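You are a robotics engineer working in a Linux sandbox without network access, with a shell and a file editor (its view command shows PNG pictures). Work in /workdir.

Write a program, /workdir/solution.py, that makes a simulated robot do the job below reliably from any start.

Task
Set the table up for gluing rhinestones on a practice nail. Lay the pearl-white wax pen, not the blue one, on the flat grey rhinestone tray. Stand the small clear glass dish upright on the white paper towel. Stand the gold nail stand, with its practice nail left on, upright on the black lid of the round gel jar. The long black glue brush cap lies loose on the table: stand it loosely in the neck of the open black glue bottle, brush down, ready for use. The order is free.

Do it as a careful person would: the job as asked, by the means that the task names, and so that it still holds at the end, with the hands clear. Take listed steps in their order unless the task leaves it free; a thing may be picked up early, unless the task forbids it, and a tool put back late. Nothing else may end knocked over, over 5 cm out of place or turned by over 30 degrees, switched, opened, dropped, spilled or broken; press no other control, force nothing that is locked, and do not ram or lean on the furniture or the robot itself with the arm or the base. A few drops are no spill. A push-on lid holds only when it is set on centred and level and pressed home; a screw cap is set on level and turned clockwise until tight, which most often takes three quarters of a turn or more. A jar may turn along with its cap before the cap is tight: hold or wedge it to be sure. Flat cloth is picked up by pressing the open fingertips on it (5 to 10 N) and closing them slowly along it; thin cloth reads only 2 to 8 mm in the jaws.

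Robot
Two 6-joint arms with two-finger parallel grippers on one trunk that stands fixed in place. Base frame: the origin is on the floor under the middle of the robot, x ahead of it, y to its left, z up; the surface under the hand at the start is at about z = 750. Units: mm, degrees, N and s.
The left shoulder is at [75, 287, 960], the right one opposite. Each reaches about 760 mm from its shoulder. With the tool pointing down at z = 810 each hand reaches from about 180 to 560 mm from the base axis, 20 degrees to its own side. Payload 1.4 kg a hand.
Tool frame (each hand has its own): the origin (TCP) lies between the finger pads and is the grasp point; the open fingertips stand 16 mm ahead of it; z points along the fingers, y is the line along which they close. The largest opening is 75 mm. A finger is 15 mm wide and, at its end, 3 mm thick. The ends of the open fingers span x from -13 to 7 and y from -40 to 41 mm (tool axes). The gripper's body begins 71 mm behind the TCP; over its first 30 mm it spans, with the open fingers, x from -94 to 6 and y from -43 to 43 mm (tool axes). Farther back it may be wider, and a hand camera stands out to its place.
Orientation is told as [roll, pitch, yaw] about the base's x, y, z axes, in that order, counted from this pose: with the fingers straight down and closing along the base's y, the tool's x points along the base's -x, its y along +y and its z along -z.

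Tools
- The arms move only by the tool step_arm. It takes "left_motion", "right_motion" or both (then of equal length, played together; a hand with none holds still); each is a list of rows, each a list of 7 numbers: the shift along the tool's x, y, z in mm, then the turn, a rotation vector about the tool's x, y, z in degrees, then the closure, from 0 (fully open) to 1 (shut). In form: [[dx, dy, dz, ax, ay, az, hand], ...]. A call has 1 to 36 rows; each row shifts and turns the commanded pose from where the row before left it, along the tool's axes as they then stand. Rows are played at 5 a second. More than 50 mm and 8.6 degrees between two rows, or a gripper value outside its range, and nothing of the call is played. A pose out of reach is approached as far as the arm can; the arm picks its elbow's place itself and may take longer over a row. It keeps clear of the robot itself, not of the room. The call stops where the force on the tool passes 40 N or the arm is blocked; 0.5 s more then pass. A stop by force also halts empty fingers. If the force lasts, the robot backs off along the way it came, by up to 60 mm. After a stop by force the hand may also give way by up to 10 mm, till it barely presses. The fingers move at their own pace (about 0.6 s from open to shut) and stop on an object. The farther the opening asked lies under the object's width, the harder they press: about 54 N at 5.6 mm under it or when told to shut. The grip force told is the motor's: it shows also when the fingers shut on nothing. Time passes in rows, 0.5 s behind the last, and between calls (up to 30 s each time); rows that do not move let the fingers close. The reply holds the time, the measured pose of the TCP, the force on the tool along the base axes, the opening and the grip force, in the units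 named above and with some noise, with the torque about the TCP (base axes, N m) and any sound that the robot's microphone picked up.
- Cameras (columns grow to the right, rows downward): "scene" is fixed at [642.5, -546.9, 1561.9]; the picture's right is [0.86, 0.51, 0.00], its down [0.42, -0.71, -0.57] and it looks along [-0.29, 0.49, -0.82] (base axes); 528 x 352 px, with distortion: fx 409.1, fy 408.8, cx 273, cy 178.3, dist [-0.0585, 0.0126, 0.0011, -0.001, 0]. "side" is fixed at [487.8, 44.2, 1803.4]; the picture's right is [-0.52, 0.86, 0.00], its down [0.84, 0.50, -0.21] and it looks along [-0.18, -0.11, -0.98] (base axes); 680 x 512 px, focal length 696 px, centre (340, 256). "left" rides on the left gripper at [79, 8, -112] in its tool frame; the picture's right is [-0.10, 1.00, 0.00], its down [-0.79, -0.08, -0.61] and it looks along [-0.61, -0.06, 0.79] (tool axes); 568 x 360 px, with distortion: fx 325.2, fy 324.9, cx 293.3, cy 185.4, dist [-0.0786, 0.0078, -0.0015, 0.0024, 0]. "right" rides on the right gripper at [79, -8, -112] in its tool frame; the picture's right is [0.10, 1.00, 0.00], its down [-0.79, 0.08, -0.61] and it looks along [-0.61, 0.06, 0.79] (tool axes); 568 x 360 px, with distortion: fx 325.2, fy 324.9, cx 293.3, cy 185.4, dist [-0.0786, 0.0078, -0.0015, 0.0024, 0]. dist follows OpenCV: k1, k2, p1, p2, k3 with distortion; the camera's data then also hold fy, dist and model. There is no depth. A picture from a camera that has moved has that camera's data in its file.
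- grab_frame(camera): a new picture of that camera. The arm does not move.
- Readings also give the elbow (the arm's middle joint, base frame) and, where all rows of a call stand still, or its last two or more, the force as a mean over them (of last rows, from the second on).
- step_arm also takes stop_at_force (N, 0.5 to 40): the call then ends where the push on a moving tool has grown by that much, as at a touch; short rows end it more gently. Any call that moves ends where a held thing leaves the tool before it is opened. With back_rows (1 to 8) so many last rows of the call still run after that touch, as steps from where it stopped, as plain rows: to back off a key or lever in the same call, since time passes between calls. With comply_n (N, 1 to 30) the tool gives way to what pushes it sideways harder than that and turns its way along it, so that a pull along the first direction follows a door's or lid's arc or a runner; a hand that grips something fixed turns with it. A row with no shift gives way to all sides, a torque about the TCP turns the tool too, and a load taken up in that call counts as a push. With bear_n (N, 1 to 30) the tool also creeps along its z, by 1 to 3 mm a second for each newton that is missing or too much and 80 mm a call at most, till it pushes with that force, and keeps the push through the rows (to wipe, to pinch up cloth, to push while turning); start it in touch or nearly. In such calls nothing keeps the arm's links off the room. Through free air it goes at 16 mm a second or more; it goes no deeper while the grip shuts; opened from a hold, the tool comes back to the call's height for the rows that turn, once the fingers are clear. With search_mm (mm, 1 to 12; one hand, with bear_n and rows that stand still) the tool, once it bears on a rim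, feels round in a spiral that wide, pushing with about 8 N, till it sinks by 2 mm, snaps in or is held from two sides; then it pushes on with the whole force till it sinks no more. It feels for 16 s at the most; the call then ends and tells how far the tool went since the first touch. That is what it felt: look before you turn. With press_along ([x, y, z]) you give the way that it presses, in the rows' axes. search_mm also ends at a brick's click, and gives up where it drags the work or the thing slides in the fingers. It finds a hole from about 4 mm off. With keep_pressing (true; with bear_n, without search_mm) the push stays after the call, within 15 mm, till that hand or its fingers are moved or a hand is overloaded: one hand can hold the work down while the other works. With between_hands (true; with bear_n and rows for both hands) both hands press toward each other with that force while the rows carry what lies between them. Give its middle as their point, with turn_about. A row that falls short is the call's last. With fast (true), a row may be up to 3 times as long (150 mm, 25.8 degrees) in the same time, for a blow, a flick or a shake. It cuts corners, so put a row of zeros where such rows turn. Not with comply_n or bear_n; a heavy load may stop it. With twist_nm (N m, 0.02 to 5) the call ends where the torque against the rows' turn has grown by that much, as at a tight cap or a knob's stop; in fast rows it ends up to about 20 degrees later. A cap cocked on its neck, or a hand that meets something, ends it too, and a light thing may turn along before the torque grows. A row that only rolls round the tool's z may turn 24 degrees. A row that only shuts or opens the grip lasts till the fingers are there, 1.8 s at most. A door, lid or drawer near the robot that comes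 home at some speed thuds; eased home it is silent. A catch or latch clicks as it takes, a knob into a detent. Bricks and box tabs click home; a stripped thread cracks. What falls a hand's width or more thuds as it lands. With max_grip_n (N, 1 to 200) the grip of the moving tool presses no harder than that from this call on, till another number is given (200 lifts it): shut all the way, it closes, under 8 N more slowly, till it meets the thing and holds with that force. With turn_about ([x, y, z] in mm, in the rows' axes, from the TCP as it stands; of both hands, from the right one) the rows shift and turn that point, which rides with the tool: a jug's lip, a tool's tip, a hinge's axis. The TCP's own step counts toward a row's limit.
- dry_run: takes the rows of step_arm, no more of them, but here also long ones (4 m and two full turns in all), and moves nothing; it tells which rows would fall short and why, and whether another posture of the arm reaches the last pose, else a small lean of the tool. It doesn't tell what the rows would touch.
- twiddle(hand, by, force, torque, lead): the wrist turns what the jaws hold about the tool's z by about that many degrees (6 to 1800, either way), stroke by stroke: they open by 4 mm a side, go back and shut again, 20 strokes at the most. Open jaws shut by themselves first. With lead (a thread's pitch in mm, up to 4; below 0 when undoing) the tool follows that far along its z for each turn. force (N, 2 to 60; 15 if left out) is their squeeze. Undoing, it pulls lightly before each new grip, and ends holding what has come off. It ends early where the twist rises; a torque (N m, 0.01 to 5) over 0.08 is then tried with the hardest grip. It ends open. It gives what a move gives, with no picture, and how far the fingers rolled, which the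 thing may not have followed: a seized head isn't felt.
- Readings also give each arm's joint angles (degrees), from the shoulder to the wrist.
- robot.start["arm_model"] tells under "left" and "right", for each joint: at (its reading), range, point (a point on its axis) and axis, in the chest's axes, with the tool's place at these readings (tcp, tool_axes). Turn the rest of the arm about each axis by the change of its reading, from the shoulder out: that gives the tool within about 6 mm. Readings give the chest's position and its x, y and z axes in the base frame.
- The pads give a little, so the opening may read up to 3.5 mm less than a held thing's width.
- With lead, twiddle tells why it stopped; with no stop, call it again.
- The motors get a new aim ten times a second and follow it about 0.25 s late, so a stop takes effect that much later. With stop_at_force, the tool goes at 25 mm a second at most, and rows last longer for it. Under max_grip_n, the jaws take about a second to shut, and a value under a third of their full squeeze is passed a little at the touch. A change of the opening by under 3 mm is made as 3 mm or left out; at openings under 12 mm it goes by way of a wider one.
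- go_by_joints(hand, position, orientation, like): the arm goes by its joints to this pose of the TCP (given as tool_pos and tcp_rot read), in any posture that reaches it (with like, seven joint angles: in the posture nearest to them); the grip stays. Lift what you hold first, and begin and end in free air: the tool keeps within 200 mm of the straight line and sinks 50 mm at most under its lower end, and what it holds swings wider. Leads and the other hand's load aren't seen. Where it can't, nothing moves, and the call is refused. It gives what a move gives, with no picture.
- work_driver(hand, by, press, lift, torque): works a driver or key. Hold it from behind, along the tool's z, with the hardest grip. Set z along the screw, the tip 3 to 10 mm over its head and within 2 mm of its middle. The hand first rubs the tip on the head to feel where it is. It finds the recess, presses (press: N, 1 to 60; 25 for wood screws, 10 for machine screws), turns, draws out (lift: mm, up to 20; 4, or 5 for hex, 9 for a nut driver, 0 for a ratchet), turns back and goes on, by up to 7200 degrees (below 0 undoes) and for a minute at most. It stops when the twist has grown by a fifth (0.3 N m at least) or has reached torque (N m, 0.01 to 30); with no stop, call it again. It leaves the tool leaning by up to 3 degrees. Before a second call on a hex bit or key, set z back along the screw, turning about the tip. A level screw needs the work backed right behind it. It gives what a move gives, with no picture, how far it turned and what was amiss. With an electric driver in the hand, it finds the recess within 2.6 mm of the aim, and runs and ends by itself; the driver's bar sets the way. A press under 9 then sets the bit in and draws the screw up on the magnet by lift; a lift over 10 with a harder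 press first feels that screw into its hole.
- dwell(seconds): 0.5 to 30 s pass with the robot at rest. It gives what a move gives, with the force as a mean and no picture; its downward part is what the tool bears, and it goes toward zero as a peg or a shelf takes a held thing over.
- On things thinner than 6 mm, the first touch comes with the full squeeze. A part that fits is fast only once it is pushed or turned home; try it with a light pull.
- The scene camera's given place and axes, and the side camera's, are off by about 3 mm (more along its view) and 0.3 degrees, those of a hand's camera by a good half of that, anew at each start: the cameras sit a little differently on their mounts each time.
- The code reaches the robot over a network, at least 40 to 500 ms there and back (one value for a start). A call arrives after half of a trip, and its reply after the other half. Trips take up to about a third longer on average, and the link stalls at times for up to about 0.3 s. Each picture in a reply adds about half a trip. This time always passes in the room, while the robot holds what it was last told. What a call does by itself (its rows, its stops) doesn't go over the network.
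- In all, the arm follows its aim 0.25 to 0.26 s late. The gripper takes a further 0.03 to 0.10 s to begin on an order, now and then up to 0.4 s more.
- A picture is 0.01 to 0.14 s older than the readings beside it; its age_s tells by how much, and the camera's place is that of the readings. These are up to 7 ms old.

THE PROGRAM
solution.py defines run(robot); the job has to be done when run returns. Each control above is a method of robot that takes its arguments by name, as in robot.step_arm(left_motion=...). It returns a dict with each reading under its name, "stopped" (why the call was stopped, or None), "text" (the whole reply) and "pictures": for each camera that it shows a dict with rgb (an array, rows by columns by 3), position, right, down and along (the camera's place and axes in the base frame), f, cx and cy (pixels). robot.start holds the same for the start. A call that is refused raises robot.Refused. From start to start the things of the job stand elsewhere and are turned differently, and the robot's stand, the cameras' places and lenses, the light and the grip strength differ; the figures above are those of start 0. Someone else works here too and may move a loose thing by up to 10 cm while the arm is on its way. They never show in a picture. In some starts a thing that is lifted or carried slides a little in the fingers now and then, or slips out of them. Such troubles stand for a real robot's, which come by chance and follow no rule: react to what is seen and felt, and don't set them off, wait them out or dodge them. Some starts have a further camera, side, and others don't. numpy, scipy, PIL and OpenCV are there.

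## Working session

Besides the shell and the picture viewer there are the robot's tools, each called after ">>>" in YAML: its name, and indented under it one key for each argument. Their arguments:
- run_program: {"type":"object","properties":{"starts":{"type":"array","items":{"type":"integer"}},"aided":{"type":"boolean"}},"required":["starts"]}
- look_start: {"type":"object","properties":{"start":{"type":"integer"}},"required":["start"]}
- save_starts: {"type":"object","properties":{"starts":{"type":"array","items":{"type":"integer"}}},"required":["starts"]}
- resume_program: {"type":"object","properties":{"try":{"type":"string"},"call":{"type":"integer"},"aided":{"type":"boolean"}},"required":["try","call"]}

Start 0 reads:
clock: 0.0
left_tool_pos: [258.7, 89.2, 998.3]
left_tcp_rot: [0.1, -0.3, 0.0]
left_ft_force: [0.5, -0.3, -0.3]
left_ft_torque: [0.02, 0.01, -0.03]
left_width: 75.0
left_grasp_force: 0.0
left_joint angles: [41.1, 10.7, 0.0, 88.6, 80.5, 90.3, 41.1]
left_elbow: [112.0, 255.0, 1218.9]
right_tool_pos: [296.9, -152.1, 998.3]
right_tcp_rot: [0.7, -0.3, 0.1]
right_ft_force: [0.4, -0.5, -0.1]
right_ft_torque: [-0.02, 0.0, 0.0]
right_width: 75.0
right_grasp_force: 0.0
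right_joint angles: [27.5, 9.4, 0.0, 90.1, 79.8, 89.5, 27.4]
right_elbow: [116.1, -271.0, 1220.1]
chest position: [-0.1, -0.1, 960.1]
chest axes: [[1.0, 0.0004, 0.0], [-0.0004, 1.0, 0.0], [0.0, 0.0, 1.0]]
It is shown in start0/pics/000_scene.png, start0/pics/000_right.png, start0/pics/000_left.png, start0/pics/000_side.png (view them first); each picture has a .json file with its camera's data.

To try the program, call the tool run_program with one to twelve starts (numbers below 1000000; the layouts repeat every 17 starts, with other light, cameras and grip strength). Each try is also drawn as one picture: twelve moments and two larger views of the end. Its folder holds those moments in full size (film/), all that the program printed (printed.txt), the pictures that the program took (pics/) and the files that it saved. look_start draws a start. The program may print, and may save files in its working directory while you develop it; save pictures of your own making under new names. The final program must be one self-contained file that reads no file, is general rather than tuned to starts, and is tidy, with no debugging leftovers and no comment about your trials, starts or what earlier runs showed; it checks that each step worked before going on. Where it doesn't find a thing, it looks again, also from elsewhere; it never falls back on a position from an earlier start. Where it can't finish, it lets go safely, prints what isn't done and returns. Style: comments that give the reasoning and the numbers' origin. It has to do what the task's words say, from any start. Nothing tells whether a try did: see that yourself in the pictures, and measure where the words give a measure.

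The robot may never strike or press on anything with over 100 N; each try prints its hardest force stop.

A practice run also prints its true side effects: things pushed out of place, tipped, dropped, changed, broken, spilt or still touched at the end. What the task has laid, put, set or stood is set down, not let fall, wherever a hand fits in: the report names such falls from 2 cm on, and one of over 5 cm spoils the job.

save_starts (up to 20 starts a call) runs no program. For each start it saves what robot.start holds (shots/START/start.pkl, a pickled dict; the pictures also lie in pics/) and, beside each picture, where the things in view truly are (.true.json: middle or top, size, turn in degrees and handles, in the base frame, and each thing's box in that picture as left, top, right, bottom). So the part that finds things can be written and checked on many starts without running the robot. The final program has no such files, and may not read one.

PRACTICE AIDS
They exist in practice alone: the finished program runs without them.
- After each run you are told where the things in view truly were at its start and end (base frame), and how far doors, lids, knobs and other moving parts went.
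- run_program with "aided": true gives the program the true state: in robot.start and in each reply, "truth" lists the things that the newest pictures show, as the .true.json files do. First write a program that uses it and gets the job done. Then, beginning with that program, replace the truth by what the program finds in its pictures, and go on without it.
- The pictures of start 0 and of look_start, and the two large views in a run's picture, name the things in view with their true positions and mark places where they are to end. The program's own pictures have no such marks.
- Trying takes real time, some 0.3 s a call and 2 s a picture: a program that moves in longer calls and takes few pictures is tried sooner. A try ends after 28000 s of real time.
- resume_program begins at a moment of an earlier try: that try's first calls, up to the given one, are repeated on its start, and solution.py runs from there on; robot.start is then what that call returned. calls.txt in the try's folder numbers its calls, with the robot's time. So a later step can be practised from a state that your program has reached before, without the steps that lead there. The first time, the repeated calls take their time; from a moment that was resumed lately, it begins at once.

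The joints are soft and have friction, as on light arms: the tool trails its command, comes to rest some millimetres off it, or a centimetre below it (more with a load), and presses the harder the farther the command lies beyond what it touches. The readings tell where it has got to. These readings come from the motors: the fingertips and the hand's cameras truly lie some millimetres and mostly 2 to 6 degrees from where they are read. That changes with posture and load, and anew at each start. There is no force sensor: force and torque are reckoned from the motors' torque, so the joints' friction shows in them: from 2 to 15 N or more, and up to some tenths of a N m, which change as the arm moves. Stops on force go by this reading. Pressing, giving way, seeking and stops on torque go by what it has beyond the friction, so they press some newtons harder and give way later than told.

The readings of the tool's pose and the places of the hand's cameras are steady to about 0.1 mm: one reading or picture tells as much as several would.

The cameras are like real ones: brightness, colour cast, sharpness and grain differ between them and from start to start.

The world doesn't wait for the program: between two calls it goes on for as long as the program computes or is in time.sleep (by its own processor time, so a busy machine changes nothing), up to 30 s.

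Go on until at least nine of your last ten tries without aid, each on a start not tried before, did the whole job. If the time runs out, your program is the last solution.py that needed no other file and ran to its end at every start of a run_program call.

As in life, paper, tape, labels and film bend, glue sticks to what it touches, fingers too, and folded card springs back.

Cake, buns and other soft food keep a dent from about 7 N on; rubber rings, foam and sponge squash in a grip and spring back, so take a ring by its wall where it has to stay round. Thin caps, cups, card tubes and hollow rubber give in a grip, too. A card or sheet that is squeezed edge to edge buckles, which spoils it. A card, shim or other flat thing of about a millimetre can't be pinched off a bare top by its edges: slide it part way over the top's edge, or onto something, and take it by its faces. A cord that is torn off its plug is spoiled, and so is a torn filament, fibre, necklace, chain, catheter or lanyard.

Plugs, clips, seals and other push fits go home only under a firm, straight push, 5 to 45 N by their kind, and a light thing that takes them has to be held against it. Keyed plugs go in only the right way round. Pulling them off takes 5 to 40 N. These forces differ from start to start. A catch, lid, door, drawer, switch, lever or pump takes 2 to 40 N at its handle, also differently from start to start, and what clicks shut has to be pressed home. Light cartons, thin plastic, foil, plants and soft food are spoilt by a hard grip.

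```bash
cd /workdir; ls -laR . | head -50; nproc; free -g; python3 -c "import numpy, scipy, cv2, PIL; print(numpy.__version__, scipy.__version__, cv2.__version__, PIL.__version__)"; python3 --version; pip list 2>/dev/null
```

```text
.:
total 16
drwxr-xr-x  4 agent agent 4096 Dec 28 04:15 .
drwxr-xr-x 22 root  root  4096 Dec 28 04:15 ..
drwxr-xr-x  2 agent agent 4096 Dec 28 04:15 pics
drwxr-xr-x  3 agent agent 4096 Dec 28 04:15 start0

./pics:
total 8
drwxr-xr-x 2 agent agent 4096 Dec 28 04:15 .
drwxr-xr-x 4 agent agent 4096 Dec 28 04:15 ..

./start0:
total 12
drwxr-xr-x 3 agent agent 4096 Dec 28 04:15 .
drwxr-xr-x 4 agent agent 4096 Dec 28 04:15 ..
drwxr-xr-x 2 agent agent 4096 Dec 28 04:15 pics

./start0/pics:
total 1512
drwxr-xr-x 2 agent agent   4096 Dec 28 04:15 .
drwxr-xr-x 3 agent agent   4096 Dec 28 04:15 ..
-rw-r--r-- 1 agent agent    274 Jan  1  1970 000_left.json
-rw-r--r-- 1 agent agent 278935 Jan  1  1970 000_left.png
-rw-r--r-- 1 agent agent    275 Jan  1  1970 000_right.json
-rw-r--r-- 1 agent agent 303931 Jan  1  1970 000_right.png
-rw-r--r-- 1 agent agent    272 Jan  1  1970 000_scene.json
-rw-r--r-- 1 agent agent 313493 Jan  1  1970 000_scene.png
-rw-r--r-- 1 agent agent    195 Jan  1  1970 000_side.json
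-rw-r--r-- 1 agent agent 617584 Jan  1  1970 000_side.png
2
               total        used        free      shared  buff/cache   available
Mem:               3           0           3           0           0           3
Swap:              0           0           0
2.3.5 1.16.1 4.12.0 12.3.0
Python 3.13.15
```

View /workdir/start0/pics/000_scene.png

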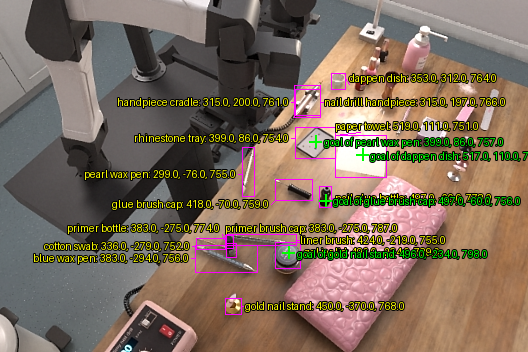

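View /workdir/start0/pics/000_side.png

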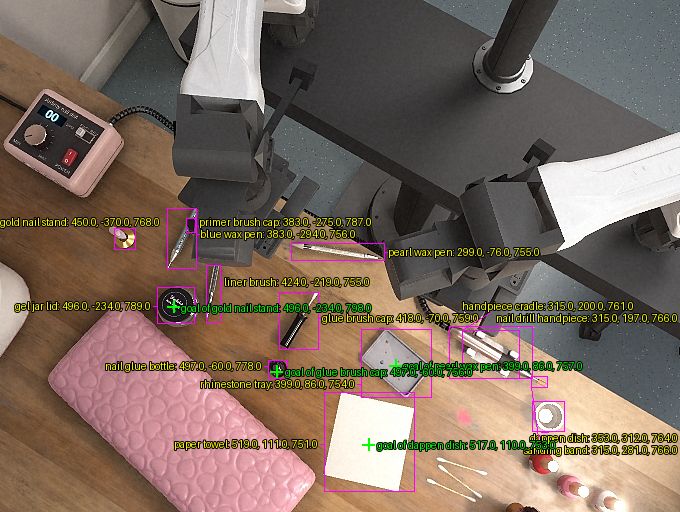

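View /workdir/start0/pics/000_left.png

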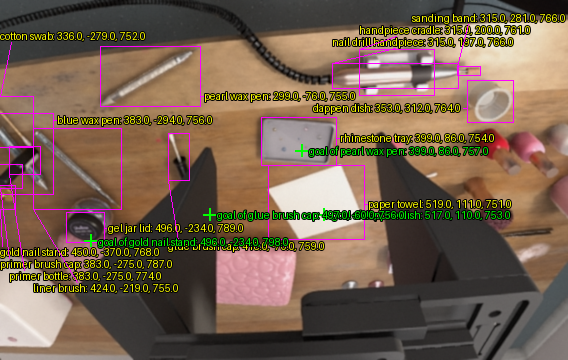

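View /workdir/start0/pics/000_right.png

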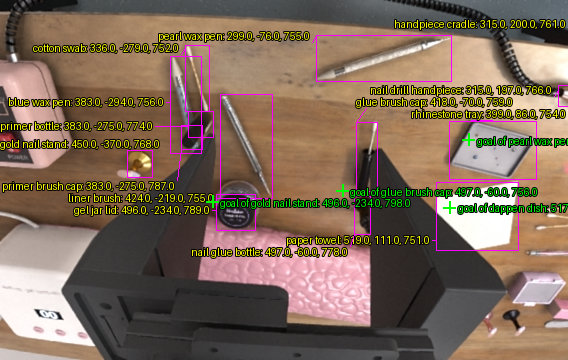

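>>> save_starts:
  starts: [0,1,2,3,4,5,6,7,8,9,10,11,12,13,14,15,16]

```text
shots/0: start.pkl, pics/000_scene.true.json, pics/000_right.true.json, pics/000_left.true.json, pics/000_side.true.json
shots/1: start.pkl, pics/000_scene.true.json, pics/000_right.true.json, pics/000_left.true.json, pics/000_side.true.json
shots/2: start.pkl, pics/000_scene.true.json, pics/000_right.true.json, pics/000_left.true.json, pics/000_side.true.json
shots/3: start.pkl, pics/000_scene.true.json, pics/000_right.true.json, pics/000_left.true.json, pics/000_side.true.json
shots/4: start.pkl, pics/000_scene.true.json, pics/000_right.true.json, pics/000_left.true.json, pics/000_side.true.json
shots/5: start.pkl, pics/000_scene.true.json, pics/000_right.true.json, pics/000_left.true.json, pics/000_side.true.json
shots/6: start.pkl, pics/000_scene.true.json, pics/000_right.true.json, pics/000_left.true.json, pics/000_side.true.json
shots/7: start.pkl, pics/000_scene.true.json, pics/000_right.true.json, pics/000_left.true.json, pics/000_side.true.json
shots/8: start.pkl, pics/000_scene.true.json, pics/000_right.true.json, pics/000_left.true.json, pics/000_side.true.json
shots/9: start.pkl, pics/000_scene.true.json, pics/000_right.true.json, pics/000_left.true.json, pics/000_side.true.json
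shots/10: start.pkl, pics/000_scene.true.json, pics/000_right.true.json, pics/000_left.true.json, pics/000_side.true.json
shots/11: start.pkl, pics/000_scene.true.json, pics/000_right.true.json, pics/000_left.true.json, pics/000_side.true.json
shots/12: start.pkl, pics/000_scene.true.json, pics/000_right.true.json, pics/000_left.true.json, pics/000_side.true.json
shots/13: start.pkl, pics/000_scene.true.json, pics/000_right.true.json, pics/000_left.true.json, pics/000_side.true.json
shots/14: start.pkl, pics/000_scene.true.json, pics/000_right.true.json, pics/000_left.true.json, pics/000_side.true.json
shots/15: start.pkl, pics/000_scene.true.json, pics/000_right.true.json, pics/000_left.true.json, pics/000_side.true.json
shots/16: start.pkl, pics/000_scene.true.json, pics/000_right.true.json, pics/000_left.true.json, pics/000_side.true.json
```

```bash
cd /workdir; cat start0/pics/*.json; ls -R shots | head -40
```

```text
{"position": [179.1, 97.5, 1110.2], "right": [0.0974, 0.9953, 0.0011], "down": [0.783, -0.0772, 0.6173], "along": [0.6143, -0.0592, -0.7868], "f": 325.2, "cx": 293.3, "cy": 185.4, "fy": 324.9, "dist": [-0.0786, 0.0078, -0.0015, 0.0024, 0], "model": "radial", "age_s": 0.024}{"position": [216.7, -160.8, 1109.7], "right": [-0.0995, 0.9949, 0.011], "down": [0.7835, 0.0716, 0.6173], "along": [0.6134, 0.0701, -0.7866], "f": 325.2, "cx": 293.3, "cy": 185.4, "fy": 324.9, "dist": [-0.0786, 0.0078, -0.0015, 0.0024, 0], "model": "radial", "age_s": 0.032}{"position": [642.5, -546.9, 1561.9], "right": [0.8624, 0.5062, 0.0], "down": [0.4168, -0.71, -0.5677], "along": [-0.2874, 0.4896, -0.8233], "f": 409.1, "cx": 273.0, "cy": 178.3, "fy": 408.8, "dist": [-0.0585, 0.0126, 0.0011, -0.001, 0], "model": "radial", "age_s": 0.021}{"position": [487.8, 44.2, 1803.4], "right":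 [-0.5155, 0.8569, 0.0], "down": [0.8383, 0.5044, -0.2069], "along": [-0.1773, -0.1067, -0.9784], "f": 696.2, "cx": 340.0, "cy": 256.0, "age_s": 0.041}shots:
0
1
10
11
12
13
14
15
16
2
3
4
5
6
7
8
9

shots/0:
pics
start.pkl

shots/0/pics:
000_left.json
000_left.png
000_left.true.json
000_right.json
000_right.png
000_right.true.json
000_scene.json
000_scene.png
000_scene.true.json
000_side.json
000_side.png
000_side.true.json

shots/1:
pics
start.pkl
```

```bash
cd /workdir; python3 -c "
import pickle, json
d=pickle.load(open('shots/0/start.pkl','rb'))
for k,v in d.items():
    if k=='pictures':
        for c,p in v.items(): print(c,{a:(b.shape if a=='rgb' else b) for a,b in p.items()})
    else: print(k,repr(v))
"; cat shots/0/pics/000_side.true.json
```

```text
stopped None
text 'clock: 0.0\nleft_tool_pos: [258.7, 89.2, 998.3]\nleft_tcp_rot: [0.1, -0.3, 0.0]\nleft_ft_force: [0.5, -0.3, -0.3]\nleft_ft_torque: [0.02, 0.01, -0.03]\nleft_width: 75.0\nleft_grasp_force: 0.0\nleft_joint angles: [41.1, 10.7, 0.0, 88.6, 80.5, 90.3, 41.1]\nleft_elbow: [112.0, 255.0, 1218.9]\nright_tool_pos: [296.9, -152.1, 998.3]\nright_tcp_rot: [0.7, -0.3, 0.1]\nright_ft_force: [0.4, -0.5, -0.1]\nright_ft_torque: [-0.02, 0.0, 0.0]\nright_width: 75.0\nright_grasp_force: 0.0\nright_joint angles: [27.5, 9.4, 0.0, 90.1, 79.8, 89.5, 27.4]\nright_elbow: [116.1, -271.0, 1220.1]\nchest position: [-0.1, -0.1, 960.1]\nchest axes: [[1.0, 0.0004, 0.0], [-0.0004, 1.0, 0.0], [0.0, 0.0, 1.0]]'
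clock 0.0
left_tool_pos [258.7, 89.2, 998.3]
left_tcp_rot [0.1, -0.3, 0.0]
left_ft_force [0.5, -0.3, -0.3]
left_ft_torque [0.02, 0.01, -0.03]
left_width 75.0
left_grasp_force 0.0
left_joint angles [41.1, 10.7, 0.0, 88.6, 80.5, 90.3, 41.1]
left_elbow [112.0, 255.0, 1218.9]
right_tool_pos [296.9, -152.1, 998.3]
right_tcp_rot [0.7, -0.3, 0.1]
right_ft_force [0.4, -0.5, -0.1]
right_ft_torque [-0.02, 0.0, 0.0]
right_width 75.0
right_grasp_force 0.0
right_joint angles [27.5, 9.4, 0.0, 90.1, 79.8, 89.5, 27.4]
right_elbow [116.1, -271.0, 1220.1]
chest position [-0.1, -0.1, 960.1]
chest axes [[1.0, 0.0004, 0.0], [-0.0004, 1.0, 0.0], [0.0, 0.0, 1.0]]
scene {'position': array([ 642.5, -546.9, 1561.9]), 'right': array([0.8624, 0.5062, 0.    ]), 'down': array([ 0.4168, -0.71  , -0.5677]), 'along': array([-0.2874,  0.4896, -0.8233]), 'f': 409.1, 'cx': 273.0, 'cy': 178.3, 'fy': 408.8, 'dist': array([-0.0585,  0.0126,  0.0011, -0.001 ,  0.    ]), 'model': 'radial', 'age_s': 0.021, 'rgb': (352, 528, 3)}
right {'position': array([ 216.7, -160.8, 1109.7]), 'right': array([-0.0995,  0.9949,  0.011 ]), 'down': array([0.7835, 0.0716, 0.6173]), 'along': array([ 0.6134,  0.0701, -0.7866]), 'f': 325.2, 'cx': 293.3, 'cy': 185.4, 'fy': 324.9, 'dist': array([-0.0786,  0.0078, -0.0015,  0.0024,  0.    ]), 'model': 'radial', 'age_s': 0.032, 'rgb': (360, 568, 3)}
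left {'position': array([ 179.1,   97.5, 1110.2]), 'right': array([0.0974, 0.9953, 0.0011]), 'down': array([ 0.783 , -0.0772,  0.6173]), 'along': array([ 0.6143, -0.0592, -0.7868]), 'f': 325.2, 'cx': 293.3, 'cy': 185.4, 'fy': 324.9, 'dist': array([-0.0786,  0.0078, -0.0015,  0.0024,  0.    ]), 'model': 'radial', 'age_s': 0.024, 'rgb': (360, 568, 3)}
side {'position': array([ 487.8,   44.2, 1803.4]), 'right': array([-0.5155,  0.8569,  0.    ]), 'down': array([ 0.8383,  0.5044, -0.2069]), 'along': array([-0.1773, -0.1067, -0.9784]), 'f': 696.2, 'cx': 340.0, 'cy': 256.0, 'age_s': 0.041, 'rgb': (512, 680, 3)}
arm_model {'left': {'at': [41.1, 10.73, 0.0, 88.6, 80.48, 90.28, 41.05], 'range': [[-148.0, 173.0], [-88.0, 118.0], [0.0, 0.0], [2.0, 175.0], [-88.0, 88.0], [2.0, 178.0], [-118.0, 118.0]], 'point': [[60.0, 300.0, -40.9], [75.1, 286.8, 0.0], [75.1, 286.8, 0.0], [112.1, 254.5, 259.4], [301.6, 89.2, 278.9], [331.6, 63.1, 205.0], [302.0, 89.1, 169.6]], 'axis': [[0.0, 0.0, -1.0], [0.6574, 0.7536, 0.0], [0.0, 0.0, 0.0], [0.6574, 0.7536, 0.0], [0.6574, 0.7536, 0.0], [0.7535, -0.6574, 0.0033], [-0.0057, -0.0014, 1.0]], 'slides': [False, False, False, False, False, False, False], 'tcp': [258.8, 89.3, 38.3], 'tool_axes': [[-1.0, 0.0009, -0.0057], [0.0009, 1.0, 0.0014], [0.0057, 0.0014, -1.0]]}, 'right': {'at': [27.5, 9.44, 0.0, 90.13, 79.84, 89.5, 27.45], 'range': [[-148.0, 173.0], [-88.0, 118.0], [0.0, 0.0], [2.0, 175.0], [-88.0, 88.0], [2.0, 178.0], [-118.0, 118.0]], 'point': [[60.0, -300.0, -40.9], [77.7, -290.7, 0.0], [77.7, -290.7, 0.0], [116.1, -270.8, 260.4], [339.3, -154.6, 278.9], [375.0, -136.0, 205.3], [340.1, -153.8, 169.6]], 'axis': [[0.0, 0.0, 1.0], [-0.4617, 0.887, 0.0], [0.0, 0.0, 0.0], [-0.4617, 0.887, 0.0], [-0.4617, 0.887, 0.0], [-0.887, -0.4617, -0.0103], [0.0051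, 0.0125, -0.9999]], 'slides': [False, False, False, False, False, False, False], 'tcp': [296.8, -152.2, 38.4], 'tool_axes': [[-1.0, -0.0009, -0.0051], [-0.001, 0.9999, 0.0125], [0.0051, 0.0125, -0.9999]]}}
{"time_s": 0.0, "things": [{"name": "pearl wax pen", "centre": [299.0, -76.0, 755.0], "size": [145.0, 10.0, 10.0], "yaw": -68.0, "tilt": 0, "foot_top_z": [750.0, 760.0], "box": [291, 243, 384, 260]}, {"name": "rhinestone tray", "centre": [399.0, 86.0, 754.0], "size": [90.0, 62.0, 8.0], "yaw": -100.0, "tilt": 0, "foot_top_z": [750.0, 758.0], "box": [361, 329, 431, 397]}, {"name": "dappen dish", "centre": [353.0, 312.0, 764.0], "size": [43.0, 41.0, 28.0], "yaw": -31.0, "tilt": 0, "foot_top_z": [750.0, 778.0], "box": [532, 401, 564, 431]}, {"name": "paper towel", "centre": [519.0, 111.0, 751.0], "corners": [[442.0, 143.0, 750.0], [478.0, 38.0, 750.0], [591.0, 77.0, 750.0], [556.0, 181.0, 750.0]], "top_z": 752.0, "own_corners": [[556.0, 181.0, 750.0], [556.0, 181.0, 751.0], [591.0, 77.0, 751.0], [591.0, 77.0, 750.0]], "lies_open": 0.53, "box": [324, 392, 414, 491]}, {"name": "gold nail stand", "centre": [450.0, -370.0, 768.0], "size": [32.0, 32.0, 36.0], "yaw": 90.0, "tilt": 0, "foot_top_z": [750.0, 786.0], "box": [114, 228, 135, 249]}, {"name": "gel jar lid", "centre": [496.0, -234.0, 789.0], "size": [51.0, 51.0, 13.0], "yaw": 90.0, "tilt": 0, "foot_top_z": [782.0, 795.0], "box": [157, 287, 194, 323]}, {"name": "glue brush cap", "centre": [418.0, -70.0, 759.0], "size": [18.0, 18.0, 95.0], "yaw": 90.0, "tilt": 90, "foot_top_z": [750.0, 768.0], "box": [279, 292, 318, 349]}, {"name": "nail glue bottle", "centre": [497.0, -60.0, 778.0], "size": [27.0, 27.0, 57.0], "yaw": 126.0, "tilt": 0, "foot_top_z": [750.0, 807.0], "box": [268, 360, 287, 378]}, {"name": "primer brush cap",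 "centre": [383.0, -275.0, 787.0], "size": [16.0, 16.0, 62.0], "yaw": 98.0, "tilt": 0, "foot_top_z": [756.0, 818.0], "box": [186, 218, 195, 232]}, {"name": "nail drill handpiece", "centre": [315.0, 197.0, 766.0], "size": [134.0, 19.0, 19.0], "yaw": 90.0, "tilt": 1, "foot_top_z": [757.0, 776.0], "box": [449, 326, 532, 378]}, {"name": "primer bottle", "centre": [383.0, -275.0, 774.0], "size": [20.0, 20.0, 49.0], "yaw": 98.0, "tilt": 0, "foot_top_z": [750.0, 799.0]}, {"name": "handpiece cradle", "centre": [315.0, 200.0, 761.0], "size": [75.0, 40.0, 22.0], "yaw": 90.0, "tilt": 0, "foot_top_z": [750.0, 772.0], "box": [462, 330, 519, 378]}, {"name": "cotton swab", "centre": [336.0, -279.0, 752.0], "size": [74.0, 5.0, 5.0], "yaw": -168.0, "tilt": 0, "foot_top_z": [750.0, 755.0]}, {"name": "liner brush", "centre": [424.0, -219.0, 755.0], "size": [154.0, 9.0, 9.0], "yaw": 23.0, "tilt": 0, "foot_top_z": [750.0, 759.0], "box": [206, 265, 220, 322]}, {"name": "blue wax pen", "centre": [383.0, -294.0, 756.0], "size": [145.0, 12.0, 12.0], "yaw": -173.0, "tilt": 0, "foot_top_z": [750.0, 762.0], "box": [167, 208, 196, 268]}, {"name": "sanding band", "centre": [315.0, 281.0, 766.0], "moves": "turns", "axis": [0.0, 1.0, 0.0], "pivot": [315.0, 264.0, 766.0], "now": -0.0, "shut_open": [0.0, 360.0], "box": [531, 376, 547, 387]}]}
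```

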